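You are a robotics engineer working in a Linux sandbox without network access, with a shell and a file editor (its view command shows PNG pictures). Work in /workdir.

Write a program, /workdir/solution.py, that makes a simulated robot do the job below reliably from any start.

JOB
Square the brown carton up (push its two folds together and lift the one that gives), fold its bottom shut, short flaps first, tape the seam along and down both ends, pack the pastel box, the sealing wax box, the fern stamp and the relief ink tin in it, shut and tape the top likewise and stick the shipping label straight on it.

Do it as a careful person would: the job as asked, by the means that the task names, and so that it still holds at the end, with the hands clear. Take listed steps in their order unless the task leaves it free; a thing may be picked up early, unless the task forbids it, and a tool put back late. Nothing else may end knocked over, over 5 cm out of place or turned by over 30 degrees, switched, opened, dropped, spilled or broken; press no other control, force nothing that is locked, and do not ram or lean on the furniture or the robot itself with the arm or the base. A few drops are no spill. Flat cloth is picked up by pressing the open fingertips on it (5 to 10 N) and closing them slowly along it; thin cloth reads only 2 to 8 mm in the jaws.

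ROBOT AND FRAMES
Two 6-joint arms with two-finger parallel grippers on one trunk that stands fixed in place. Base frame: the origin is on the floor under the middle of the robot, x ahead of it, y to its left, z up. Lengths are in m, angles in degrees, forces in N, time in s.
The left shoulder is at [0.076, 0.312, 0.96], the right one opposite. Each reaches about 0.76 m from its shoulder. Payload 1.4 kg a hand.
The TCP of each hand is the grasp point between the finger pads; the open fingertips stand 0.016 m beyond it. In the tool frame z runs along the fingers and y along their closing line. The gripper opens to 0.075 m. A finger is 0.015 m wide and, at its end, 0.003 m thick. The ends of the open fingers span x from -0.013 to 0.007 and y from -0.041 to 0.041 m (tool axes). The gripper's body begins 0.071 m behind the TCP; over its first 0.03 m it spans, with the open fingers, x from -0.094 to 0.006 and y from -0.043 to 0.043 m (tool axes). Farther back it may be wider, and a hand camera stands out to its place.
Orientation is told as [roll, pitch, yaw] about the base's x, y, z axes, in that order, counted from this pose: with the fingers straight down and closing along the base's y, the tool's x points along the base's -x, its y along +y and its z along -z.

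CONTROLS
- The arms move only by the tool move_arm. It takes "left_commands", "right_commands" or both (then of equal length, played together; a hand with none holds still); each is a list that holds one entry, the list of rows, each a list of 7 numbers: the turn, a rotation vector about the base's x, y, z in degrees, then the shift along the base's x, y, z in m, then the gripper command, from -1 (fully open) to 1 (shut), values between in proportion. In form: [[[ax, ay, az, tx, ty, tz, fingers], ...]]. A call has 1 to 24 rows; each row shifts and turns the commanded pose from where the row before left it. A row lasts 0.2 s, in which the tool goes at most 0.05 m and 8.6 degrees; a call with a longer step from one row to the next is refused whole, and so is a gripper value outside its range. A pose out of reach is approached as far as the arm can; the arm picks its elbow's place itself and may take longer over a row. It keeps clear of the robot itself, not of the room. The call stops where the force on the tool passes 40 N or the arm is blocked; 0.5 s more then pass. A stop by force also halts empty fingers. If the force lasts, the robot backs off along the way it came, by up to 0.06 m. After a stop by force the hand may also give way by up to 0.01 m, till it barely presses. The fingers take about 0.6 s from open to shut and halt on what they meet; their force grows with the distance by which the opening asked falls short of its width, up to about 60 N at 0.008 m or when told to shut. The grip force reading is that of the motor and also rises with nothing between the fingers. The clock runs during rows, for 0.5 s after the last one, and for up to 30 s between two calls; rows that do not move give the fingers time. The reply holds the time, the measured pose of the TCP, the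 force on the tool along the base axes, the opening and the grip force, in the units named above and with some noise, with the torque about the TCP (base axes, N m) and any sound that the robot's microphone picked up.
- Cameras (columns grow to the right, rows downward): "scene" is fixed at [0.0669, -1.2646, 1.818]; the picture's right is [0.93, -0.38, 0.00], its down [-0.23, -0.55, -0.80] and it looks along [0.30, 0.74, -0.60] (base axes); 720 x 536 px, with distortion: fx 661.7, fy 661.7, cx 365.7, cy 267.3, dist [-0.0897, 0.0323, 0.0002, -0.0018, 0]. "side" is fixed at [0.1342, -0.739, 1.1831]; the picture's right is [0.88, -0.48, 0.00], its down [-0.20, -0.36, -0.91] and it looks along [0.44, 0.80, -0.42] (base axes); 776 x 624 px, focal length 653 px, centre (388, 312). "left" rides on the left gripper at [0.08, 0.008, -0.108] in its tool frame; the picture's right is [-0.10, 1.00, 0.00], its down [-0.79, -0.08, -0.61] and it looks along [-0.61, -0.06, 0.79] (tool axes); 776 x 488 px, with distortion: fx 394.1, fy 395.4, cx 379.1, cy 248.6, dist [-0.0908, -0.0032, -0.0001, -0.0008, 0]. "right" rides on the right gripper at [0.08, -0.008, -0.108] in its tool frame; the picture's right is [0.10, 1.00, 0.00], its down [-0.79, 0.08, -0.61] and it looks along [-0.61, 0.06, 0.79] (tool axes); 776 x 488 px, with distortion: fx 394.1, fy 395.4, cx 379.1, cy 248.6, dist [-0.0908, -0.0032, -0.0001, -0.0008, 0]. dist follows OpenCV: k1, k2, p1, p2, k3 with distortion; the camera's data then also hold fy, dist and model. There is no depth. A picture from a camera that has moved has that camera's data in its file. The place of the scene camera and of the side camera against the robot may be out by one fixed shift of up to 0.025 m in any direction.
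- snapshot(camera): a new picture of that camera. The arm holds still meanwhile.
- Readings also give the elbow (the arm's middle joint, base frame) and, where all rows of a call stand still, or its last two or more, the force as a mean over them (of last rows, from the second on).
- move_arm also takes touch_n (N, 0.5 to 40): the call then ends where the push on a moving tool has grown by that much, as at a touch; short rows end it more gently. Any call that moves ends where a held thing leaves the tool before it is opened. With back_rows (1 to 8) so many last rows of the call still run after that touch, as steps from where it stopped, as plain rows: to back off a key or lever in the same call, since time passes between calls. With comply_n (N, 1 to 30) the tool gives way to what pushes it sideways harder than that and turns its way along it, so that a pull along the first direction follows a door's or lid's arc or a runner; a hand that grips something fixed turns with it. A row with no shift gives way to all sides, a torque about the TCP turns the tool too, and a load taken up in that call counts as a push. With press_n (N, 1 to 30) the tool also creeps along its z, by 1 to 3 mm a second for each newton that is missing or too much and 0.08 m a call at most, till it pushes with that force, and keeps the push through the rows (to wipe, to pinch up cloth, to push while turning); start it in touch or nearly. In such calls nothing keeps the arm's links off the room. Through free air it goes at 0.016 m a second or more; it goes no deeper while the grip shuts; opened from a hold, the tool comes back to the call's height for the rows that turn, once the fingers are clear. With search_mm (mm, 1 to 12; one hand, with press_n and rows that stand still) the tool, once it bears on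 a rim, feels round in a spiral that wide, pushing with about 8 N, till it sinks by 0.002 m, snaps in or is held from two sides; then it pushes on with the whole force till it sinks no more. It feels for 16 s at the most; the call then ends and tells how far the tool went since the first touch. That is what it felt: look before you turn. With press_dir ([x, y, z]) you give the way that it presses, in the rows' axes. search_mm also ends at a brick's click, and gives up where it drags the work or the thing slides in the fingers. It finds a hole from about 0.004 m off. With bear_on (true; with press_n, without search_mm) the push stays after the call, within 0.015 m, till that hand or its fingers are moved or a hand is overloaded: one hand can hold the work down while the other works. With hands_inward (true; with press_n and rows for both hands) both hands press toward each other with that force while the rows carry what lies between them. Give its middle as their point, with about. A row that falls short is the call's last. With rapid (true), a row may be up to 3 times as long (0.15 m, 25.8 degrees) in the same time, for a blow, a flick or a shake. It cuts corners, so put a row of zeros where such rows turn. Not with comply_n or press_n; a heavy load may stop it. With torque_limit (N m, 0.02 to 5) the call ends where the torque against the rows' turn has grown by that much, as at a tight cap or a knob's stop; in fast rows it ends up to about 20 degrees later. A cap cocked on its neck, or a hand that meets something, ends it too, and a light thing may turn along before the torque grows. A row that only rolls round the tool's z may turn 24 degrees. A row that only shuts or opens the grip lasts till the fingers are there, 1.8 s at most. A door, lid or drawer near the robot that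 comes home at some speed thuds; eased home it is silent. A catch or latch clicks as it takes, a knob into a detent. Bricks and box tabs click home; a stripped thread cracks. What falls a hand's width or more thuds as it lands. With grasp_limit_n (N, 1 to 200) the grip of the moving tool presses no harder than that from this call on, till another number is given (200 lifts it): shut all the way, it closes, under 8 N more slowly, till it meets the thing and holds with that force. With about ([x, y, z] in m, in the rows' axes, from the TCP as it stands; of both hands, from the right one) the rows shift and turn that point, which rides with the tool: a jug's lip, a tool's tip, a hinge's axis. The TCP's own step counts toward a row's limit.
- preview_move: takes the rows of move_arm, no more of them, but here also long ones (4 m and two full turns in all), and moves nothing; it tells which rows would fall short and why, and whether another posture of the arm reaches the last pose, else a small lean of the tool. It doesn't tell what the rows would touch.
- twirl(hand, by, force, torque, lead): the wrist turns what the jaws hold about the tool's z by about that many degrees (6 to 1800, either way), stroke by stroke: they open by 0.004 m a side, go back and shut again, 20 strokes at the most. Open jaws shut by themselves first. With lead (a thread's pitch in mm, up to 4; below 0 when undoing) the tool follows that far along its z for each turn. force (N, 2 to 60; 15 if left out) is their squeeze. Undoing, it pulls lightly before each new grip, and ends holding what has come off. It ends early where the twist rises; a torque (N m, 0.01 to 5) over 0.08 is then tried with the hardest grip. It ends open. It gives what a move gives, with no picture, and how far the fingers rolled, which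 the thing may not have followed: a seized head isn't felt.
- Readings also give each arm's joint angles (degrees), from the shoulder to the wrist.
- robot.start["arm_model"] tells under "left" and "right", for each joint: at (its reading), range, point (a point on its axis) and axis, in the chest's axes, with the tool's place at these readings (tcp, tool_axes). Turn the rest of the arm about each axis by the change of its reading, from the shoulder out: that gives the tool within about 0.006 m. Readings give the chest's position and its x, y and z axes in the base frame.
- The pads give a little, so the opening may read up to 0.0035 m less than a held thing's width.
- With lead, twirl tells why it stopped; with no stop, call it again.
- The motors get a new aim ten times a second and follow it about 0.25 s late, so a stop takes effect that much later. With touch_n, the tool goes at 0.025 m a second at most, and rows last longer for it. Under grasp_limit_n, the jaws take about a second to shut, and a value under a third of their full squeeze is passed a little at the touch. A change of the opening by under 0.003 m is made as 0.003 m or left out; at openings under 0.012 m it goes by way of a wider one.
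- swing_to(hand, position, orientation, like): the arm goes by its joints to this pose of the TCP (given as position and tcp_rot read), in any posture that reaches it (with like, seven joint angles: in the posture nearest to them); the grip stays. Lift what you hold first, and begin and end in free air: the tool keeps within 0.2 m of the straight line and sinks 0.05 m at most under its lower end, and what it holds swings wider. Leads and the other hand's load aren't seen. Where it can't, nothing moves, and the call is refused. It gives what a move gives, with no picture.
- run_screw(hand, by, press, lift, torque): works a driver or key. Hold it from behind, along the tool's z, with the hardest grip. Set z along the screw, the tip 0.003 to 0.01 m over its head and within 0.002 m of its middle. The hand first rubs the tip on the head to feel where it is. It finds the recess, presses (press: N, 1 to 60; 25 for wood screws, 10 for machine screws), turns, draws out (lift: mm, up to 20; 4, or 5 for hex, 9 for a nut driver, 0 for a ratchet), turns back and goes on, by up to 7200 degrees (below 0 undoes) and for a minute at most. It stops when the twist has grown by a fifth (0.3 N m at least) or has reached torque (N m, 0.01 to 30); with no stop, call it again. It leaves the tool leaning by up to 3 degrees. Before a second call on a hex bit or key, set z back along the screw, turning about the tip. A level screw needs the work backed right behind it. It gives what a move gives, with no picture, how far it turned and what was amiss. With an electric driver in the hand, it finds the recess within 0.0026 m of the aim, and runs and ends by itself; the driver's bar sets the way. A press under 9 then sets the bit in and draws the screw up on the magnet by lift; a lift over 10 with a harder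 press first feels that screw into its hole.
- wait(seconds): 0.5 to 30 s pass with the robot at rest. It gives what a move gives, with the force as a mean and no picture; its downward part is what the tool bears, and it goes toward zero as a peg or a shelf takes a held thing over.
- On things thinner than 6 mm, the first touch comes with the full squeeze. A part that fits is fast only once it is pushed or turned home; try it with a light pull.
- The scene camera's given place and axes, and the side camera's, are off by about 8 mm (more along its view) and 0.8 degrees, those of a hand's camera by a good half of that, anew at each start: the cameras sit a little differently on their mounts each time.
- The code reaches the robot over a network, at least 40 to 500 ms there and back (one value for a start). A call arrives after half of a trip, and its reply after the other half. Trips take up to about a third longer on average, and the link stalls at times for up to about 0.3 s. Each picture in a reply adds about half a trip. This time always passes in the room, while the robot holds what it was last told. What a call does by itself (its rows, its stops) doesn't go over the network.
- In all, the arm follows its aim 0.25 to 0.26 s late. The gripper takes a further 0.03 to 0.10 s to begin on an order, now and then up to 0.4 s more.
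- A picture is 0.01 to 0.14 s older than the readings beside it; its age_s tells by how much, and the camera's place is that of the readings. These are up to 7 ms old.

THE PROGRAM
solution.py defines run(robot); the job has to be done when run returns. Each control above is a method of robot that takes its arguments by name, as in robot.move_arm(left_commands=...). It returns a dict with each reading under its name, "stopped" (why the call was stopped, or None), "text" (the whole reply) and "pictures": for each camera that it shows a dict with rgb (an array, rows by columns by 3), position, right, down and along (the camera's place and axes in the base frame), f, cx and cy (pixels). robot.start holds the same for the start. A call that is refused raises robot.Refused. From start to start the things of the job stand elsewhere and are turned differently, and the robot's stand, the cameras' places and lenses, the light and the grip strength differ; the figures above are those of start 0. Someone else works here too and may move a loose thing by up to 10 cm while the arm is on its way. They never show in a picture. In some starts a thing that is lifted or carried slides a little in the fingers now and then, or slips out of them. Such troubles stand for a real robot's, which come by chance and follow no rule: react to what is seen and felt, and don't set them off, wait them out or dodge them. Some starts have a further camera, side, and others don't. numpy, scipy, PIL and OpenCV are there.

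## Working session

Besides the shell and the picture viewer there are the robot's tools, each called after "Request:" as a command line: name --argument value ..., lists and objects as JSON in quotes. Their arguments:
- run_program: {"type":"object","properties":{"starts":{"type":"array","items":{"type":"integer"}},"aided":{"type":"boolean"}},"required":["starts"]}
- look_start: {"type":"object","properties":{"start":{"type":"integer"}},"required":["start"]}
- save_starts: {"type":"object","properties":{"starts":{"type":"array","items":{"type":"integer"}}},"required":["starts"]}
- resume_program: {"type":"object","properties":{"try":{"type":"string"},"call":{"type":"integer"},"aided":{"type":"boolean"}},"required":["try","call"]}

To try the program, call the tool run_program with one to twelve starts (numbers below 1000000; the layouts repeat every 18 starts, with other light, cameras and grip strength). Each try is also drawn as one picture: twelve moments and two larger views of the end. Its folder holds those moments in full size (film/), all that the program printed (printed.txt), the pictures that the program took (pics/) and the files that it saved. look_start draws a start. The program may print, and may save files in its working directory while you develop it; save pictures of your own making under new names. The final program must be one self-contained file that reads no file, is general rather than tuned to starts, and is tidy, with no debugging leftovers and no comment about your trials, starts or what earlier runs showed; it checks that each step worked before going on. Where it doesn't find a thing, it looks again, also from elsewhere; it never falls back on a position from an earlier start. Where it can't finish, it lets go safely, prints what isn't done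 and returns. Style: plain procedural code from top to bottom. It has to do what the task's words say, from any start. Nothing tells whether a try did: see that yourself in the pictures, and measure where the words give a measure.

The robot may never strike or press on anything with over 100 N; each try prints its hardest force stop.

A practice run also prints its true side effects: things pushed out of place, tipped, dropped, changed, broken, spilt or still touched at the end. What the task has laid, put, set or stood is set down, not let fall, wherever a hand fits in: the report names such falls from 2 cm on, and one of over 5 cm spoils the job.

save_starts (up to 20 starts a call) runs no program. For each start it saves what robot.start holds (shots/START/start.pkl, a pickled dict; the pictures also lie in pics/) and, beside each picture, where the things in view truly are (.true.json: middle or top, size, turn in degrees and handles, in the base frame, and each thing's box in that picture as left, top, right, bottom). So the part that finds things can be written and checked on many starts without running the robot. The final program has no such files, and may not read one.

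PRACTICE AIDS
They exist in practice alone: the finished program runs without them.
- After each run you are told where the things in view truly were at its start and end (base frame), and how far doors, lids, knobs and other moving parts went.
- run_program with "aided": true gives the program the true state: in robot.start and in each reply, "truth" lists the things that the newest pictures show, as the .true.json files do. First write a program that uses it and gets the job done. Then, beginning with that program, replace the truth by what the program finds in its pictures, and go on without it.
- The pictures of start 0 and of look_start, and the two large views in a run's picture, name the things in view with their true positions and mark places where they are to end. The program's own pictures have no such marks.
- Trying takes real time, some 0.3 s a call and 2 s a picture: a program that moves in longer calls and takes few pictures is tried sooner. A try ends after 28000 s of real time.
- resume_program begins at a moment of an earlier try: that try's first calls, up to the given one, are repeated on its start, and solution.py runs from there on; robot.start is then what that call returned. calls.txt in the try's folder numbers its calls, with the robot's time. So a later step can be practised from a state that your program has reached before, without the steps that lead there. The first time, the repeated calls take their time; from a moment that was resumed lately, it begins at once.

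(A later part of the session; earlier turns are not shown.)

```bash
cd /workdir; cat p/7_pack.py p/9_dev.py; cat dev/go dev/lg dev/mk dev/tail; cat v/sim.py
```

```text
# ---------------------------------------------------------------- packing

SLOTS = {"pastel box": (-0.035, 0.06, 0.056), "sealing wax box": (-0.035, -0.06, 0.056),
         "fern stamp": (-0.035, 0, 0.056), "relief ink tin": (-0.029, 0, 0.066)}  # of the hand, in the carton


def packing_pose(slot, up=0, lean=0):
    return np.add(slot, up * Z), about(X, 130 * slot[1]) @ leaning(0, lean)


def packing_spot():
    moments = [{"left": packing_pose(slot, up, lean)} for slot in SLOTS.values() for up, lean in ((0, 0), (0.06, 0), (0.17, 14))]
    return choose_spot("pack the carton", (0.41, 0, 0), range(-30, 16, 5), partial(room, **STANDING, foot=90),
                       partial(suits, moments=moments, width=0.06))


def pack(name):
    """Lowers one of the goods into its place in the carton, with the camera outside over the near flap."""
    def pose(up):
        leans = np.arange(0, 40, 2.0)
        poses = place(g.carton["spot"], packing_pose(SLOTS[name], up, leans))
        i = np.argmax(np.minimum(ease("left", poses), 5))
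        return poses[0][i], poses[1][i]

    if name not in g.goods:
        return
    pick("left", name, True)
    carry(pose(0.18))
    if locate_carton() > 0.02:
        go(left=pose(0.18))
    go(left=pose(0.17))
    settle("left", within=0.003)
    go(left=[pose(up) for up in (0.14, 0.1, 0.06, 0.025)], step=0.02)
    go(left=pose(0), step=0.008)
    log("   low", name, T(name)["centre"], T(name)["tilt"])
    let_go()
    go(left=[pose(up) for up in (0.06, 0.1, 0.15)], step=0.03)
    log("   in", name, within(g.carton["spot"], T(name)["centre"]), T(name)["tilt"])


# ---------------------------------------------------------------- the label

TOP = 2 * BODY


def label_pose(heading, roll, spot, ahead, height, pitch, push=0):
    """The left fingertips on the near end of the label, for a spot of its middle, tipped down by a pitch."""
    R = about(Y, pitch) @ leaning(heading, 90, roll)
    return place(spot, with_point(vector(ahead - 0.027, 0, height), R, push=push * Z))


def label_spot():
    return beside(g.carton["spot"], -0.033, 0, -90)


def take_label():
    """Pinches the label's free end and peels it off the feeder by tipping the wrist."""
    def pose(ahead, up, pitch, push=0):
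        return label_pose(*style, g.feeder, ahead, LABEL[2] + up, pitch, push)

    def choose():
        styles = options(range(-30, 31, 10), (90, -90))
        stations = [(g.feeder, ahead, LABEL[2] + up, pitch) for ahead, up, pitch in (
            (-0.045, 0.02, 20), (0, 0, 20), (0.002, 0.008, 52), (-0.004, 0.03, 48))]
        moments = [{"left": label_pose(*styles, *station)} for station in stations + [(label_spot(), 0, TOP + 0.012, 30)]]
        score = rate(moments, surroundings(["feeder"]) + TABLE_TOP, width=0.034)
        log("   label score", score)
        return best(styles.T, np.minimum(score, 3) - 0.1 * np.abs(styles[0]), "take the label", -9)

    park("right")
    look("left", grid(g.feeder, (0.06, 0.05), 0.02, LABEL[2]).reshape(-1, 3), 1, 0.2, 0.35)
    found = seek(partial(find_top, "label"), "left", g.feeder, 0.12)
    g.feeder = np.r_[found[:2], g.feeder[2] + wrap(found[2] - g.feeder[2], 180)]
    log("   label", g.feeder, T("shipping label"))
    style = choose()
    travel(left=pose(-0.045, 0.02, 20), jaws={"left": 0.034})
    go(left=pose(-0.03, 0, 20))
    settle("left")
    go(left=pose(0, 0, 20), step=0.01)
    settle("left")
    go(jaws={"left": 0}, rows=4, grasp_limit_n=200)
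    for station in ((0.002, 0.008, 52, 1), (0.002, 0.012, 56, 2), (0.004, 0.016, 60, 3)):
        go(left=pose(*station), turn=4, rows=3)
        log(T("shipping label"), T("label feeder"))
        if opening("left") < 0.0015:
            break
    else:
        raise Trouble("the label does not come off")
    g.label = style
    go(left=[pose(-0.004, 0.03, 48), pose(-0.025, 0.055, 38), pose(-0.06, 0.07, 28)], step=0.01)
    log(T("shipping label"), T("label feeder"))


def label_turn():
    """How far the label is turned in the left fingers, as the right camera sees it; None if it is not there."""
    (p, R), (flat, frame, _) = measured("left"), label_pose(*g.label, g.feeder, 0, LABEL[2], -5)
    picture = shoot("right")
    picture["pose"] = flat + frame @ R.T @ (picture["pose"][0] - p), frame @ R.T @ picture["pose"][1]
    found = find_top("label", [picture], g.feeder, (0.02, 0.02))
    log("   label turn", found, g.feeder)
    return None if found is None else wrap(found[2] - g.feeder[2], 180)


def lower_label(spot, height):
    """Lays the label down, far end first."""
    pose = partial(label_pose, *g.label, spot)
    go(left=pose(0, height + 0.05, 30), step=0.02)
    settle("left")
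    go(left=pose(0, height + 0.012, 30), step=0.005)


def release_label(spot, height):
    """Draws the lower finger out from under the label and off its glue."""
    pose, g.label = partial(label_pose, *g.label, spot), None
    go(jaws={"left": 0.01}, rows=4)
    go(left=pose(-0.06, height + 0.014, 30), step=0.006)
    log(T("shipping label"), spot)
    go(left=pose(-0.07, height + 0.07, 30))


def return_label():
    if g.label is not None:
        travel(left=label_pose(*g.label, g.feeder, 0, LABEL[2] + 0.07, 30))
        lower_label(g.feeder, LABEL[2])
        release_label(g.feeder, LABEL[2])


def dab_pose(spot, heading, lean, x, y, up=0, push=0):
    """The right fingertips on a point of the label where it lies on the carton."""
    return place(spot, with_point(vector(x, y, TOP + up), leaning(heading, lean), (0.005, 0, 0.016), -push * Z))


def dab_style(spot, places, **other):
    """Heading and lean in which the right hand reaches places along the label."""
    styles = options(range(40, 171, 10), range(5, 51, 5))
    score = rate([{"right": dab_pose(spot, *styles, x, 0, up), **other} for x in places for up in (0, 0.03)],
                 surroundings(), width=0)
    return best(styles.T, np.minimum(score, 10) - 0.05 * np.abs(styles[1] - 20) - 0.01 * np.abs(styles[0] - 100),
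                "press the label", -9)


def stick_label():
    """Takes the label and lays it lengthwise on the carton's near top flap.

    The right hand holds it down while the left lets go.
    """
    if g.labelled:
        return
    if g.label is None:
        take_label()
    travel(left=label_pose(*g.label, label_spot(), 0, TOP + 0.08, 30))
    look("right", grid(label_spot(), (0.09, 0.05), 0.02, TOP + 0.03).reshape(-1, 3), 1, 0.25, 0.4)
    locate_carton()
    spot = label_spot()
    go(left=label_pose(*g.label, spot, 0, TOP + 0.06, 30), step=0.02)
    g.label = g.label - (label_turn() or 0, 0)
    dab = partial(dab_pose, spot, *dab_style(spot, [0.028], left=label_pose(*g.label, spot, 0, TOP + 0.012, 30)), 0.028, 0)
    lower_label(spot, TOP)
    log(T("shipping label"))
    g.labelled = True
    travel(right=dab(0.035), jaws={"right": 0})
    settle("right", within=0.003)
    go(right=[dab(), dab(0, 7)], step=0.008, rows=4)
    release_label(spot, TOP)
    go(right=[dab(), dab(0.04)], step=0.02, rows=2)


def press_label():
    """Sees that the label lies straight, and presses it down all over."""
    park("left")
    spot = seek(partial(find_top, "label", base=TOP - LABEL[2]), "right", label_spot(), 0.1)
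    locate_carton()
    askew = wrap(spot[2] - label_spot()[2], 180)
    spot[2] = label_spot()[2] + askew
    log("   stuck", spot, askew, T("shipping label"))
    dab = partial(dab_pose, spot, *dab_style(spot, (-0.04, 0.04)))
    travel(right=dab(0.037, 0, 0.03), jaws={"right": 0})
    settle("right", within=0.003)
    for y in (0, 0.018, -0.018):
        go(right=[dab(x, y, up, push) for x in np.linspace(0.037, -0.037, 6)
                  for up, push in ((0.01, 0), (0, 1), (0, 6), (0.01, 0))], step=0.02, rows=2)
        log(T("shipping label"))
    back_off("right")
    if abs(askew) > 8:
        print(f"The label lies askew by {abs(askew):.0f} degrees.")

# ================================================================ development harness
import pickle, os, copy, glob, time, traceback
np.set_printoptions(precision=3, suppress=True, linewidth=200)
D = SimpleNamespace(f=None, seen={}, step=0, skip=0, shots=0, quiet=False, first={})
def log(*a): print(*a, file=D.f, flush=True)
def ints(v): return ','.join(str(int(round(x))) for x in v)
def state(): return copy.deepcopy({k: v for k, v in g.__dict__.items() if k not in ('robot', 'reply')})
def T(name): return D.seen.get(name)
def note(r):
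    for t in r.get('truth', []) or []: D.seen[t['name']] = t; D.first.setdefault(t['name'], t)
    extra = [l[:170] for l in r['text'].split('\n') if l and not l.startswith(('t:', 'left_', 'right_', 'chest', 'left joints allow', 'right joints allow', 'stops so far', 'picture', 'truth'))]
    if extra and r.get('t', 0) > 0: log('   TEXT', extra)
class Proxy:
    def __init__(o, r): o.r = r; o.start = r.start; o.Refused = r.Refused
    def __getattr__(o, name):
        def call(**k):
            r = getattr(o.r, name)(**k); note(r)
            if name == 'snapshot':
                raw = dict(r['pictures'][k['camera']]); raw['rgb'] = cv2.imencode('.png', raw['rgb'])[1]
                pickle.dump((k['camera'], raw, {a: b for a, b in {**g.reply, **r}.items() if a not in ('pictures', 'text')}, state(), dict(D.seen)), open(f'shot{D.shots:03d}.pkl', 'wb')); log('   shot', D.shots, k['camera']); D.shots += 1
            if name == 'swing_to': log('   SWING', k['hand'])
            return r
        return call
def brief(h):
    p, R = measured(h); c, C, F = g.want[h]; w = opening(h)
    return f"{h[0].upper()} {ints(p*1000)} e{ints((p-c)*1000)}/{norm(rotvec(R@C.T)):.0f} F{ints(force(h))} m{slack(g.q[h]):.0f}" + (f' w{w*1000:.1f}' if 0 < w < 0.07 else '')
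def true_carton():
    tr = [t for t in g.reply.get('truth', []) or [] if t['name'].startswith('brown carton') and 'centre' in t]
    w = [t['now'] if 'back' not in t['name'] else 180 - t['now'] for t in tr if t['name'].endswith('wall')]
    if len(tr) < 3: return None
    th = D.th = np.mean(w) if w else getattr(D, 'th', 90); e = np.array([cosd(th), 0, sind(th)]); m = np.array([-sind(th), 0, cosd(th)]); L = []; M = []; fl = {}
    W = {'front': (0*X, -Z), 'right': (0.105*X+0.07*e, -m), 'back': (0.14*e, Z), 'left': (-0.105*X+0.07*e, m)}
    for t in tr:
        k = t['name'].split()[2:] or ['front', 'wall']; c, o = W[k[0]]; c = c + 0.00175*o
        if k[1] == 'wall':
            L.append(c); M.append(t['centre'])
            if 'axis' in t: L.append(c-0.1*Y); M.append(np.array(t['centre'])+0.1*np.array(t['axis']))
        else:
            s = Y if k[1] == 'top' else -Y; p = c+s*(0.0507 if k[0] in ('front', 'back') else 0.0467); fl[k[0][0]+k[1][0]] = t['now']
            L += [p, p+0.0356*(s*cosd(t['now'])-o*sind(t['now']))]; M += [t['pivot'], t['centre']]
    L = np.array(L); M = np.array(M); R = Rotation.align_vectors(M-M.mean(0), L-L.mean(0))[0].as_matrix()
    return M.mean(0)-R@L.mean(0)+R@(0.07*e), R, th, fl
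def truth_line():
    t = true_carton()
    if t is None: return ''
    c, R, th, fl = t; up = max(abs(R[2, 1]), abs(R[2, 2]))
    return f" | c{ints(c*1000)} psi{wrap(azimuth(R[:,0])+90):.0f} th{th:.0f} " + (f'tilt{np.degrees(np.arccos(min(1,up))):.0f} ' if up < 0.9985 else '') + ' '.join(f'{k}{a:.0f}' for k, a in sorted(fl.items()) if min(abs(a), abs(a-90)) > 2.5)
_go = go
def go(left=None, right=None, **k):
    try: _go(left, right, **k)
    finally:
        hands = [h for h, t in (('left', left), ('right', right)) if t is not None or h in (k.get('jaws') or {})]
        line = truth_line(); log(f"t{g.reply['t']:.1f}", *map(brief, hands), line if line != getattr(D, 'line', '') else ''); D.line = line
_route = route
def route(*a):
    r = _route(*a)
    if r[0] > 0.004: log(f'   lack {a[0]} {r[0]*1000:.0f}')
    return r
_begin = begin
def begin(robot):
    D.f = open('log.txt', 'w'); D.no = int(os.getcwd().split('start')[-1].split('_')[0]); D.t0 = time.time(); note(robot.start); _begin(Proxy(robot))
    if robot.start['t'] > 0:
        for f in sorted(glob.glob(f'/workdir/runs/*_start{D.no}/mark*.pkl'), reverse=True):
            t, pos, step, st, seen, first = pickle.load(open(f, 'rb'))
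            if abs(t-robot.start['t']) < 0.35 and all(np.abs(np.array(pos[h])-robot.start[h+'_position']).max() < 0.002 for h in SIDE):
                g.__dict__.update(st); D.skip = step; D.seen = {**seen, **D.seen}; D.first = first; log('resumed', f); break
        else: log('NO MATCH'); raise SystemExit
def steps(*names):
    for name in names:
        def wrapped(*a, _f=globals()[name], _n=name, **k):
            if D.quiet: return _f(*a, **k)
            D.step += 1
            if D.step < D.skip: return
            if D.step > getattr(D, 'last', 999) or time.time() > float(open('/workdir/deadline').read()): log('== DEADLINE'); raise SystemExit
            pickle.dump((g.reply['t'], {h: g.reply[h+'_position'] for h in SIDE}, D.step, state(), D.seen, D.first), open(f'mark{D.step:02d}.pkl', 'wb'))
            log(f"== {D.step} {_n} {' '.join(x for x in a if isinstance(x, str))} t={g.reply['t']:.1f} real={time.time()-D.t0:.0f}"); D.quiet = True
            try: return _f(*a, **k)
            except Exception: log('FAIL', traceback.format_exc(limit=-4)); raise
            finally: D.quiet = False
        wrapped.__name__ = name; globals()[name] = wrapped
def true_roller():
    t = [t for t in g.reply.get('truth', []) or [] if t['name'] == 'red tape gun']; c = true_carton()
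    if not t or 'handles' not in t[0] or c is None: return ''
    psi = wrap(azimuth(c[1][:, 0])+90-g.carton['spot'][2], 180)+g.carton['spot'][2]; M = about(Z, psi); H = np.array(t[0]['handles'][0]); d = unit(np.array(t[0]['centre'])-H); n = unit(np.cross(d, np.cross(-M[:, 0], d)))
    gx = about(-n, 10.5)@d; return 'true ' + ints(1000*(H+0.235*gx-0.032*np.cross(n, gx)-c[0])@M)
_locate = locate_carton
def locate_carton(*a, **k):
    r = _locate(*a, **k); t = true_carton(); c = g.carton; line = f"   LOCATED {ints(c['spot']*[1000,1000,1])} sq{c['square']:.0f} fl{ints(c['flaps'])} moved{r*1000:.0f}"
    if t is not None: line += f" err {ints((c['spot'][:2]-t[0][:2])*1000)},{wrap(c['spot'][2]-azimuth(t[1][:,0])-90,180):.1f} th{t[2]:.0f}"
    log(line); return r
_survey = survey
def survey():
    _survey(); log('table', g.table, 'board', within(g.table, origin(g.board))[0], 'gun', g.gun, 'feeder', g.feeder, 'offsets', *[a['offset'].round(1) for a in g.arm.values()])
    log('errors', *[f"{n.split()[0]} {ints((s[:2]-T(n)['centre'][:2])*1000)}" for n, s in {**g.goods, 'shipping label': g.feeder}.items() if T(n)])
_choose = choose_spot
def choose_spot(what, wish, *a):
    return np.array(wish, float) if not D.quiet and D.step+1 < D.skip else _choose(what, wish, *a)
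STEPS = 'survey clear_goods ready_gun square_up lay_for_standing stand_up turn_to fold_short_flaps fold_long_flaps tape_seam topple pack stick_label press_label return_gun'.split()
#!/bin/bash
# dev/go minutes [x-name]: dev build with a wall-clock limit
cd /workdir; echo $(( $(date +%s) + 60*$1 )) > deadline; dev/mk ${2:-all}; date
#!/bin/bash
# dev/lg run [from-step [to-step]]
grep -v -E 'shot|fit |^    [a-z~^]|^     *[~^]|^  File|^$' /workdir/runs/$1/log.txt | cut -c1-${W:-190} | awk -v a=${2:-0} -v b=${3:-999} '/^== [0-9]/{p=($2>=a&&$2<=b)} p'
#!/bin/bash
# dev/mk [extra file]: dev build; dev/mk final: final build
cd /workdir
if [ "$1" = final ]; then cat p/[1-8]_*.py > solution.py; else cat p/[1-8]_*.py p/9_dev.py ${1:+x/$1.py} > solution.py; fi
python3 -m py_compile solution.py
#!/bin/bash
# dev/tail minutes 'first line of job' [occurrence] [prefix statements]: build that runs the job from that line on
cd /workdir; python3 - "$2" "${3:-1}" "$4" <<'PY'
import sys,re
src=open('p/8_run.py').read(); body=re.search(r'def job\(\):\n(.*?)\n\n',src,re.S).group(1).split('\n')
i=[k for k,l in enumerate(body) if sys.argv[1] in l][int(sys.argv[2])-1]
open('x/tail.py','w').write('steps(*STEPS)\ndef job():\n    D.step = D.skip - 1\n'+(f'    {sys.argv[3]}\n' if sys.argv[3] else '')+'\n'.join(body[i:])+'\n')
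PY
dev/go $1 tail; cat x/tail.py
# dry run of the whole job with an ideal arm: v/sim.py layouts
exec(open('/workdir/v/lay.py').read()); import traceback
VERB=os.environ.get('V'); ints=lambda v:','.join(str(int(round(x))) for x in v); true_roller=lambda:''
T=lambda n:{'centre':np.zeros(3),'tilt':0}
def log(*a):
    if a and isinstance(a[0],str) and a[0]=='RETRY': OUT.append(' '.join(f'{f.name}:{f.lineno}' for f in traceback.extract_tb(a[2].__traceback__)[1:]))
    if a and isinstance(a[0],str) and a[0].startswith('   label score'): OUT.append('label '+ints(a[1]))
    if a and isinstance(a[0],str) and (a[0].startswith('RETRY') or a[0].startswith('   spot')): OUT.append(' '.join(ints(x*[1000,1000,1]) if isinstance(x,np.ndarray) else f'{x:.0f}' if isinstance(x,float) else str(x).strip() for x in a))
class Mock:
    class Refused(Exception): pass
    def __init__(o,st): o.start=st; o.r=dict(st); o.r['text']=''; o.r['stopped']=None; o.n=0
    def move_arm(o,**k):
        for h in SIDE:
            if h+'_commands' in k:
                p,R=forward(h,g.q[h])[:2]; o.r[h+'_position']=p; o.r[h+'_tcp_rot']=Rotation.from_matrix(R@DOWN).as_euler('xyz',degrees=True); n=len(k[h+'_commands'][0]); o.r[h+'_grip_width']=g.jaws[h] or 0.03*(k.get('grasp_limit_n')==18 or o.r[h+'_grip_width']==0.03 or (h=='right' and bool(g.grip)))
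        o.r['t']+=0.2*n+1; o.n+=1; return dict(o.r)
    def wait(o,seconds): o.r['t']+=seconds; return dict(o.r)
def shoot(c): g.robot.r['t']+=0.8; PICS.append(c); return {}
def survey(): g.eye=np.array(g.robot.start['pictures']['scene']['position']); park('left','right')
_rt=run_tape
def run_tape(l): _rt(l); return True
_mg=move_gun
def move_gun(goal):
    if VERB: OUT.append(f'move_gun {g.gun} {goal} reach {gun_reach(g.gun, TAPING_GRIP)}')
    _mg(goal)
def holds(*a): pass
def fit_carton(pictures,reach,state): return 1,{**g.carton,**state}
def fit_gun(p,spot): return spot
def find_gun(p,spot,half): return beside(spot,*-HUB[:2])
def find_top(name,p,spot,half,base=0): return spot.copy()
def label_turn(): shoot('right'); return 0
def roll_shift(): shoot("right"); return 0
def force(h): return g.want[h][2]
W={}
def worst(k,v,lim):
    if v<lim and v<W.get(k,(9e9,))[0]: W[k]=(v,next(f'{f.name}:{f.lineno}' for f in traceback.extract_stack()[::-1] if '/p/' in f.filename and '1_motion' not in f.filename and f.name not in('act','approach','roll','look')))
_send=send
def send(commands,**k):
    cur=dict(g.command)
    for poses in zip(*commands.values()):
        cur.update(zip(commands,poses)); B={h:balls(h,cur[h]) for h in SIDE}
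        n={h:29 for h in SIDE}; worst('arms',1000*apart(*[(B[h][0][:29],B[h][1][:29]) for h in SIDE]),ARMS)
        for h in commands:
            worst('ease'+h[0],slack(inverse(h,*cur[h])+[0,0,4,0,0,0]),0.5); P,r=B[h]
            worst('trunk'+h[0],1000*(distance(P,TRUNK)-r-np.clip(0.06-1.5*r,-0.005,0.013))[5:].min(),0)
            worst('things'+h[0],1000*(distance(P,surroundings(BUT))-r).min(),0)
    _send(commands,**k)
ARMS=15
_route=route
def route(*a):
    r=_route(*a); worst('lack'+a[0][0],-1000*r[0],-12); return r
depth=[0]; BUT=[]
def step(name):
    f=globals()[name]
    def w(*a,**k):
        if depth[0]: return f(*a,**k)
        depth[0]+=1; W.clear(); t=g.robot.r['t']; BUT[:]={'clear_goods':list(GOODS),'pack':list(GOODS),'ready_gun':['gun'],'return_gun':['gun'],'tape_seam':['gun'],'stick_label':['feeder']}.get(name,[])
        try: return f(*a,**k)
        finally:
            depth[0]-=1
            if W or VERB: OUT.append(f'{name}[{g.robot.r["t"]-t:.0f}s] '+' '.join(f'{k}{v:.0f}@{w}' for k,(v,w) in W.items()))
    w.__name__=name; globals()[name]=w
for n in 'clear_goods ready_gun square_up lay_for_standing stand_up turn_to fold_short_flaps fold_long_flaps tape_seam topple pack return_gun stick_label press_label'.split(): step(n)
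print=lambda *a,_p=print:None
for s in map(int,sys.argv[1:]):
    OUT=[]; PICS=[]; layout(s); g.robot=Mock(g.robot.start); g.reply=dict(g.robot.r); t=time.time()
    try: (eval(os.environ['PRE']) if 'PRE' in os.environ else job()); OUT.append('DONE')
    except (Trouble,GiveUp) as e: OUT.append('GAVE UP '+str(e))
    except Exception: OUT.append(traceback.format_exc(limit=-3))
    if not VERB: OUT=[o for o in OUT if not(o.startswith('spot') and float(o.split()[-1])>=3)]
    sys.stdout.write(f'--- {s} t={g.robot.r["t"]:.0f} calls={g.robot.n} pics={len(PICS)} cpu={time.time()-t:.0f}\n'+''.join('  '+o+'\n' for o in OUT))
```

```bash
cd /workdir; grep -E "^==" runs/078_start39/log.txt | tr '\n' ';'; echo; W=170 dev/lg 078_start39 9 11 | grep -v "est " | tail -n +1 | head -90
```

```text
== 1 survey  t=0.0 real=0;== 2 clear_goods  t=105.0 real=197;== 3 ready_gun  t=284.7 real=479;== 4 square_up  t=306.1 real=514;== 5 lay_for_standing  t=407.4 real=701;== 6 stand_up  t=456.8 real=798;== 7 turn_to  t=499.3 real=867;== 8 fold_short_flaps  t=527.1 real=915;== 9 turn_to  t=588.9 real=1022;== 10 fold_long_flaps  t=634.9 real=1084;== 11 tape_seam  t=684.1 real=1181;== 12 turn_to  t=805.8 real=1413;== 13 turn_to  t=858.8 real=1493;== 14 turn_to  t=904.1 real=1568;
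== 9 turn_to  t=588.9 real=1022
t613.4 R 291,-298,989 e1,2,-1/0 F-1,-1,1 m20  | c438,-58,841 psi-1 th87 lb93 rb95
t616.9 L 363,-34,992 e-2,1,-1/0 F0,0,1 m33 w39.9 
   LOCATED 437,-56,-1 sq88 fl0,0,90,93 moved2 err -2,2,0.1 th87
t622.0 L 364,-53,947 e-1,1,-1/0 F0,0,0 m37 w39.9 
t623.9 L 364,-53,947 e-1,1,-1/0 F0,0,0 m37 w2.4  | c438,-57,841 psi-1 th87 
t627.4 L 408,-172,949 e-4,1,-5/1 F-1,1,2 m18 w2.4  | c458,-122,843 psi48 th87 
t628.7 L 409,-173,946 e-3,0,-1/1 F1,0,0 m18 w2.4  | c459,-123,842 psi48 th87 
t630.5 L 409,-173,946 e-3,0,-2/1 F1,0,0 m18 w39.5  | c459,-123,841 psi48 th87 
t631.8 L 391,-156,1001 e-2,1,-1/0 F0,0,1 m18 w39.5 
t634.9 L 243,7,1124 e-2,2,-1/0 F0,1,2 m13 w39.5 
   LOCATED 458,-121,48 sq87 fl0,0,90,87 moved2 err -1,2,0.2 th87
== 10 fold_long_flaps  t=634.9 real=1084
t642.9 L 490,-58,1012 e1,0,5/1 F1,-1,-1 m22 w44.4 
t645.3 R 415,-182,1013 e1,1,-3/1 F0,0,1 m32 w45.1 
   LOCATED 455,-121,49 sq89 fl0,0,91,87 moved3 err -4,2,0.6 th87
t651.9 L 489,-58,1005 e-1,0,-2/0 F0,0,0 m22 w44.4 R 412,-183,1013 e-1,0,-3/1 F0,0,1 m32 w45.1 
t652.9 R 412,-184,1015 e-1,-1,-1/0 F0,0,1 m32 w45.1 
t654.8 L 484,-59,966 e-1,1,-1/0 F0,0,0 m28 w44.4 R 414,-180,977 e1,1,1/1 F0,0,1 m41 w45.1 
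t656.3 L 471,-72,966 e-4,1,-4/1 F-2,-2,-1 m28 w44.8 R 427,-166,975 e3,2,-1/1 F1,1,1 m39 w45.1  | c459,-124,842 psi49 th87 bb5 fb7
t657.7 L 469,-76,965 e1,7,-4/1 F-2,-3,-1 m28 w44.8 R 433,-161,974 e-2,-4,0/1 F2,3,-2 m38 w45.1  | c459,-124,841 psi49 th87 bb9 fb12
t659.1 L 468,-78,964 e3,8,-3/2 F-3,-5,-2 m28 w45.1 R 435,-158,971 e-2,-5,1/1 F3,4,-3 m37 w42.7  | c460,-124,841 psi49 th87 bb12 fb17
t660.4 L 463,-82,963 e0,6,-3/1 F-4,-5,-3 m28 w42.3 R 442,-152,967 e2,-2,0/1 F3,4,-2 m37 w39.9  | c460,-124,841 psi50 th87 bb18 fb28
t661.6 L 458,-88,959 e-2,3,-3/1 F-3,-5,-3 m29 w38.8 R 445,-149,960 e0,-3,0/1 F2,3,-3 m37 w33.9  | c459,-126,841 psi50 th87 bb27 fb38
t663.1 L 453,-93,952 e-3,1,-3/0 F-4,-2,-3 m31 w32.9 R 448,-145,953 e-1,-2,1/1 F2,2,-3 m37 w30.1  | c459,-127,841 psi50 th87 bb42 fb47
t664.4 L 451,-96,949 e0,1,2/0 F-1,-3,-4 m32 w30.1 R 454,-139,938 e-3,0,-1/1 F1,1,-3 m37 w29.7  | c458,-128,841 psi51 th87 bb46 fb64
t665.9 L 445,-102,936 e1,-1,3/1 F-2,-2,-5 m33 w30.1 R 455,-140,926 e-2,0,1/1 F1,1,-3 m39 w19.9  | c458,-127,841 psi51 th87 bb60 fb74
t667.4 L 438,-104,919 e-2,0,0/1 F-1,-1,-5 m34 w29.7 R 451,-144,905 e-1,1,-1/1 F0,-1,-3 m42  | c458,-127,841 psi51 th87 bb78
t668.8 L 440,-105,908 e0,0,5/1 F0,-1,-5 m36 w29.7 R 452,-143,904 e0,3,6/1 F0,0,-4 m43  | c459,-126,841 psi51 th87 
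t680.0 L 449,-92,975 e-1,3,-3/1 F0,0,1 m28 w29.7 R 440,-151,973 e-3,3,-1/1 F-1,-2,1 m36  | c459,-125,841 psi51 th87 bb53 fb53
t684.1 L 334,20,1141 e-2,2,1/0 F0,-1,0 m14 w29.7 
   LOCATED 458,-123,49 sq87 fl55,49,90,88 moved4 err -1,2,-1.3 th87
== 11 tape_seam  t=684.1 real=1181
t699.6 R 437,-153,1021 e-1,1,1/1 F0,-1,0 m36 
t704.5 R 405,-698,816 e-1,-1,0/0 F0,0,0 m7 w59.8 
t707.7 R 403,-695,741 e-3,1,0/0 F-1,0,1 m7 w59.8 
t708.7 R 403,-691,733 e-3,5,-8/1 F-1,0,1 m7 w59.8 
t709.8 R 405,-695,739 e-1,2,-2/0 F-1,0,3 m7 w59.8 
t710.8 R 407,-698,743 e1,-1,2/0 F-1,0,3 m7 w59.8 
t713.1 R 407,-697,745 e1,-1,4/0 F-1,0,3 m7 w21.7 
   roll shift 2.4000000000000896 0.47914553
t715.6 R 407,-699,808 e3,-2,2/1 F-2,0,1 m8 w21.7 
t719.8 L 420,-90,978 e-2,2,-1/1 F1,-1,-1 m27 
   LOCATED 455,-123,50 sq86 fl52,51,90,87 moved4 err -4,2,-0.1 th87
t724.6 L 422,-93,979 e0,0,0/0 F0,0,0 m27 
t726.5 L 416,-90,932 e-2,3,-8/1 F0,0,-1 m32  | c460,-126,841 psi51 th87 bb55 fb55
t728.0 L 417,-90,926 e-2,3,-7/1 F0,0,-4 m33 w56.7  | c459,-127,841 psi50 th87 bb65 fb67
t729.4 L 416,-89,914 e-3,4,-9/1 F0,0,-6 m34 w43.7  | c459,-127,841 psi51 th87 bb80 fb81
t730.9 L 419,-91,905 e0,2,-5/1 F0,-1,-9 m35 w43.7  | c459,-127,841 psi51 th87 
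t732.3 L 419,-91,904 e1,1,-6/1 F-1,0,-10 m35 w43.7 
t746.5 R 675,-293,990 e-2,3,-2/1 F0,0,0 m-1 w21.7 
t747.8 R 681,-296,978 e1,2,6/1 F-1,-1,-1 m-2 w21.7 
      roller 3,-139,-1 true 7,-136,7
   roll shift 0.8000000000000993 0.4911499
t749.7 R 675,-294,956 e1,1,-12/2 F1,0,1 m2 w21.7 
      roller -2,-128,-18 true 1,-127,-12
   TEXT ['stopped in row 4 (left hand): the arm was blocked (hand on something outside); the commanded pose is now the measured one']
t751.9 L 434,-108,924 e0,0,0/0 F-1,1,2 m36 w43.7 R 671,-292,956 e0,0,0/0 F-1,0,-3 m7 w21.7  | c459,-127,841 psi50 th87 bb72 fb70
FAIL Traceback (most recent call last):
<run_path>.Trouble: an arm fell short of its way: stopped in row 4 (left hand): the arm was blocked (hand on something outside); the commanded pose is now the measured on
RETRY shut_and_tape an arm fell short of its way: stopped in row 4 (left hand): the arm was blocked (hand on something outside); the commanded pose is now the measured on
t753.1 L 433,-108,923 e0,0,0/0 F1,-1,-1 m36 w43.7  | c459,-127,841 psi51 th87 bb72 fb70
t754.6 L 434,-108,923 e0,0,-1/0 F1,-1,-1 m36 w55.6  | c459,-127,841 psi50 th87 bb71 fb68
t758.8 L 405,-127,951 e-13,13,-21/6 F3,-3,0 m27 w55.6  | c450,-134,841 psi54 th87 bb53 fb53
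   SWING left
t760.9 L 414,-137,964 e-4,3,-7/2 F1,-1,0 m27 w55.6 
t762.2 R 667,-288,958 e-3,4,3/3 F-1,0,-3 m7 w21.7  | c448,-133,841 psi54 th87 bb53 fb53
t766.7 R 644,-336,994 e-3,3,11/2 F1,0,-2 m3 w21.7 
   SWING right
t768.8 R 646,-340,983 e-1,-1,0/1 F1,0,0 m3 w21.7 
t770.6 R 638,-337,1050 e-2,-1,2/0 F0,0,1 m3 w21.7 
t778.2 R 404,-699,809 e0,-2,3/1 F0,0,0 m8 w21.7 
t779.6 R 404,-701,765 e1,-4,4/1 F0,0,0 m8 w21.7 
t781.3 R 404,-701,743 e1,-4,4/1 F0,0,0 m8 w21.7 
t782.7 R 404,-702,744 e0,-5,3/1 F0,0,-1 m8 w21.7 
t785.2 R 404,-702,744 e0,-5,3/1 F0,0,-1 m8 w59.8 
t786.9 R 401,-696,812 e-3,1,-4/1 F-1,0,2 m8 w59.8 
t789.1 L 414,-137,1040 e-1,0,1/1 F1,-1,0 m27 w55.6 
t796.3 L 176,499,991 e1,0,1/0 F0,0,-1 m18 
t802.0 R 287,-339,991 e0,0,1/0 F0,0,-1 m20  | c448,-133,841 psi54 th87 bb53 fb53
t805.8 L 326,47,1132 e2,-3,-1/0 F0,1,1 m19 
   LOCATED 448,-129,54 sq88 fl53,54,90,87 moved12 err -1,3,-0.1 th87
   spot tape the carton [ 0.46 -0.12 48.  ] 4.083503940082828
```

```bash
cd /workdir; grep -E "^==" runs/078_start40/log.txt | tr '\n' ';'; echo; W=170 dev/lg 078_start40 9 11 | grep -v "est " | head -75; grep offsets runs/078_start40/log.txt runs/078_start39/log.txt
```

```text
== 1 survey  t=0.0 real=0;== 2 clear_goods  t=76.0 real=164;== 3 ready_gun  t=176.1 real=295;== 4 square_up  t=194.8 real=325;== 5 lay_for_standing  t=277.1 real=486;== 6 stand_up  t=320.1 real=567;== 7 turn_to  t=356.4 real=641;== 8 fold_short_flaps  t=356.4 real=641;== 9 turn_to  t=418.2 real=780;== 10 fold_long_flaps  t=465.0 real=854;== 11 tape_seam  t=509.9 real=948;== 12 tape_seam  t=582.4 real=1079;== 13 tape_seam  t=655.4 real=1239;== 14 tape_seam  t=733.8 real=1387;
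== 9 turn_to  t=418.2 real=780
t446.2 R 291,-299,990 e1,1,0/0 F0,0,0 m15 
t450.3 L 341,-32,991 e0,1,-2/0 F0,-1,-1 m41 w39.9 
   LOCATED 413,-54,-1 sq87 fl0,0,92,93 moved2 err 1,0,0.4 th87
t453.8 L 341,-52,945 e-1,1,-2/0 F0,0,0 m44 w39.9 
t455.4 L 341,-52,945 e-1,1,-3/0 F0,0,0 m44 w2.6  | c414,-54,841 psi-1 th87 rb82
t458.6 L 396,-187,946 e-3,4,-7/1 F-1,2,3 m20 w2.6  | c447,-136,843 psi44 th87 rb82
t459.7 L 397,-189,944 e-2,1,-4/1 F0,0,0 m20 w2.6  | c450,-138,842 psi44 th87 rb82
t461.3 L 398,-190,943 e-1,1,-4/0 F-1,1,1 m20 w39.6  | c449,-138,841 psi44 th87 rb82
t462.3 L 380,-171,999 e-1,2,-2/0 F-1,2,2 m20 w39.6 
t465.0 L 234,-14,1124 e-1,1,0/0 F0,1,1 m17 w39.6  | c450,-138,841 psi44 th87 rb82
   LOCATED 451,-138,45 sq87 fl0,0,92,93 moved2 err 1,0,0.6 th87
== 10 fold_long_flaps  t=465.0 real=854
t470.6 L 484,-75,1000 e-2,3,-7/1 F-1,1,2 m23 w44.6  | c449,-138,841 psi44 th87 rb82
t473.0 R 404,-197,1013 e1,1,-3/0 F0,0,1 m27 w44.9  | c450,-138,841 psi44 th87 rb82
   LOCATED 452,-136,44 sq87 fl0,0,93,95 moved2 err 3,2,0.3 th87
t477.1 L 486,-76,1004 e0,1,-3/1 F0,0,0 m23 w44.6 R 403,-197,1016 e0,0,-1/0 F0,-1,1 m27 w44.9 
t477.9 L 488,-76,1007 e2,1,0/0 F0,0,1 m23 w44.6 
t479.6 L 487,-78,970 e1,0,3/1 F0,0,0 m28 w44.6 R 406,-192,975 e0,1,-1/0 F0,-1,1 m37 w44.9 
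t480.4 L 485,-78,965 e-1,-1,-2/0 F0,1,1 m28 w44.6 
t481.6 L 473,-91,966 e-2,0,-4/1 F-2,-2,0 m28 w44.9 R 423,-181,976 e5,0,-1/1 F2,2,0 m37 w45.2  | c454,-137,842 psi46 th88 bb5 fb6 rb82
t482.6 L 471,-93,965 e4,6,-4/2 F-2,-3,-1 m28 w44.9 R 429,-175,974 e0,-5,0/1 F2,3,-2 m37 w45.2  | c454,-136,841 psi45 th88 bb8 fb14 rb82
t483.6 L 469,-94,965 e5,8,-3/2 F-3,-4,-1 m28 w44.9 R 434,-171,970 e0,-5,1/1 F3,4,-3 m37 w41.6  | c455,-136,841 psi45 th88 bb10 fb19 rb82
t484.7 L 467,-97,964 e4,6,-3/2 F-4,-5,-2 m29 w42.2 R 439,-167,966 e3,-2,0/1 F3,4,-3 m37 w38.0  | c455,-137,841 psi45 th89 bb13 fb29 rb82
t485.8 L 466,-99,961 e5,7,-3/2 F-6,-5,-2 m29 w39.9 R 439,-166,963 e2,-4,1/1 F3,4,-5 m37 w33.0  | c453,-138,841 psi45 th89 bb15 fb34 ft3 rb83
t486.8 L 465,-100,960 e6,7,-2/3 F-6,-5,-3 m29 w37.3 R 442,-163,959 e2,-2,1/1 F4,5,-6 m37 w33.0  | c453,-139,841 psi45 th88 bb16 fb39 ft3 rb84
t487.8 L 455,-108,956 e-3,0,-4/1 F-6,-4,-4 m30 w37.0 R 444,-161,951 e3,0,-5/1 F3,3,-4 m37 w30.4  | c450,-141,841 psi45 th89 bb29 fb49 ft5 rb86
t489.0 L 446,-116,944 e-3,-3,-2/1 F-3,-2,-5 m32 w30.0 R 451,-155,933 e-2,0,-6/1 F1,1,-3 m36 w30.0  | c448,-143,841 psi46 th89 bb49 fb69 ft5
t490.6 L 447,-116,929 e8,2,3/2 F-2,-2,-5 m35 w30.4 R 452,-157,913 e2,1,-1/0 F0,0,-2 m40 w7.6  | c448,-144,841 psi46 th88 bb59 fb83 ft6
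t491.6 L 446,-119,924 e8,1,10/2 F-1,-2,-7 m36 w30.4 R 453,-156,904 e5,4,3/2 F-1,-2,-1 m42  | c445,-148,841 psi46 th88 bb60 fb80 ft7
t492.6 L 445,-119,921 e7,0,12/3 F-1,-2,-9 m36 w30.7 R 453,-156,902 e6,5,4/2 F-1,-2,-1 m42  | c445,-148,841 psi46 th88 bb63 fb82 ft7
t493.6 L 443,-121,915 e6,-1,10/3 F-1,0,-9 m36 w30.4 R 453,-156,902 e6,5,4/2 F-1,-2,-1 m42  | c445,-148,841 psi46 th88 bb71 fb82 ft7
t494.6 L 445,-121,915 e7,-2,13/3 F-1,0,-9 m36 w30.4 R 453,-156,902 e6,5,4/2 F-1,-2,-1 m42 
t505.7 L 455,-111,980 e-1,1,-5/0 F-1,2,2 m26 w30.0 R 442,-163,971 e-1,3,-1/1 F-1,-2,2 m34  | c439,-150,841 psi49 th88 bb41 fb47
t509.9 L 383,-20,1093 e0,1,-2/0 F0,0,0 m20 w30.0 
   LOCATED 441,-149,50 sq87 fl48,42,90,85 moved20 err 2,1,0.3 th88
== 11 tape_seam  t=509.9 real=948
t519.4 R 438,-164,1019 e0,2,0/0 F-1,-1,1 m34 
t523.9 R 394,-608,814 e0,3,-2/1 F-1,0,1 m8 w60.4 
t524.6 R 395,-611,815 e1,0,-1/0 F-1,0,3 m8 w60.4 
t527.1 R 393,-607,739 e-1,1,-2/0 F0,0,1 m8 w60.4 
t527.9 R 393,-607,739 e0,1,-2/0 F-1,0,1 m8 w60.4 
t528.7 R 393,-609,741 e0,-1,0/0 F-1,0,1 m8 w60.4 
t530.7 R 393,-609,741 e0,-1,0/0 F0,0,1 m8 w21.8 
   roll shift 5.200000000000073 0.48628664
t532.6 R 389,-608,803 e1,2,-3/0 F-2,0,1 m9 w21.8 
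t536.6 L 404,-118,979 e-1,0,-1/0 F0,0,0 m28 
   LOCATED 440,-149,50 sq87 fl46,42,90,85 moved1 err 1,1,0.4 th88
t541.3 L 403,-117,937 e-1,2,-3/0 F0,0,-2 m33  | c439,-150,841 psi49 th88 bb47 fb52
t542.5 L 404,-118,930 e0,1,-3/0 F0,0,-4 m34 w57.1  | c439,-151,841 psi49 th88 bb58 fb63
t543.8 L 406,-116,919 e2,3,-5/1 F-1,0,-7 m35 w44.6  | c439,-151,841 psi49 th88 bb70 fb76
t545.0 L 411,-115,910 e7,4,-1/2 F0,-2,-10 m36 w44.2  | c439,-151,841 psi49 th88 bb77 fb84
t546.2 L 410,-114,904 e6,5,-6/2 F-1,-1,-10 m36 w44.2  | c439,-151,841 psi49 th88 bb85
t546.2 R 390,-609,805 e1,0,-1/0 F-1,0,1 m9 w21.8 
FAIL Traceback (most recent call last):
<run_path>.Trouble: a pose is out of reach
RETRY shut_and_tape a pose is out of reach
t551.2 L 423,-120,919 e13,-7,15/4 F-2,1,-1 m36 w44.2  | c439,-151,841 psi49 th88 bb69 fb80
t552.4 L 423,-121,919 e12,-7,15/4 F-2,1,-1 m36 w56.4  | c439,-151,841 psi49 th88 bb64 fb78
t556.3 L 429,-93,954 e1,2,-4/0 F-2,2,3 m31 w56.4  | c439,-151,841 psi49 th88 bb48 fb52
t557.3 R 392,-610,807 e2,0,1/0 F-1,0,0 m9 w21.8 
t561.3 R 392,-641,858 e2,2,2/0 F-2,0,1 m12 w21.8 
t562.6 R 390,-606,802 e2,3,-4/0 F-1,0,0 m9 w21.8 
t563.8 R 389,-606,760 e1,4,-1/0 F-1,0,0 m9 w21.8 
t565.2 R 391,-607,739 e2,2,0/0 F-1,0,0 m9 w21.8 
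t566.4 R 390,-608,741 e2,1,0/0 F-1,0,1 m9 w21.8 
t568.0 R 390,-608,741 e2,1,0/0 F-1,0,1 m9 w59.7 
t569.5 R 390,-608,813 e2,2,-3/1 F-1,0,3 m9 w59.7 
t571.2 L 427,-92,1020 e1,1,0/0 F-1,0,1 m31 w56.4 
t574.5 L 290,299,990 e0,-1,0/0 F0,0,0 m21  | c439,-151,841 psi49 th88 fb52
t580.0 R 290,-298,990 e0,2,0/0 F0,0,0 m15  | c439,-151,841 psi49 th88 bb48 fb52
t582.4 L 310,85,1104 e1,0,-3/1 F0,0,0 m11 
   LOCATED 441,-150,50 sq88 fl52,50,90,90 moved1 err 2,0,0.5 th88
runs/078_start40/log.txt:table [ 0.218 -0.633  1.   ] board 0.3980000000000001 gun [ 0.276 -0.534 11.648] feeder [ 0.543  0.072 15.5  ] offsets [ 0.6  0.9 -0.2  2.3  2.8 -5.2] [ 0.2 -0.4 -0.1 -2.9 -0.2  0.7]
runs/078_start39/log.txt:table [ 0.361 -0.732  1.   ] board 0.41 gun [ 0.412 -0.678 17.611] feeder [  0.699   0.    -14.   ] offsets [ 0.6  0.3  0.2 -1.3  2.   0.3] [-0.  -0.3  1.   1.3  0.2 -2.3]
```

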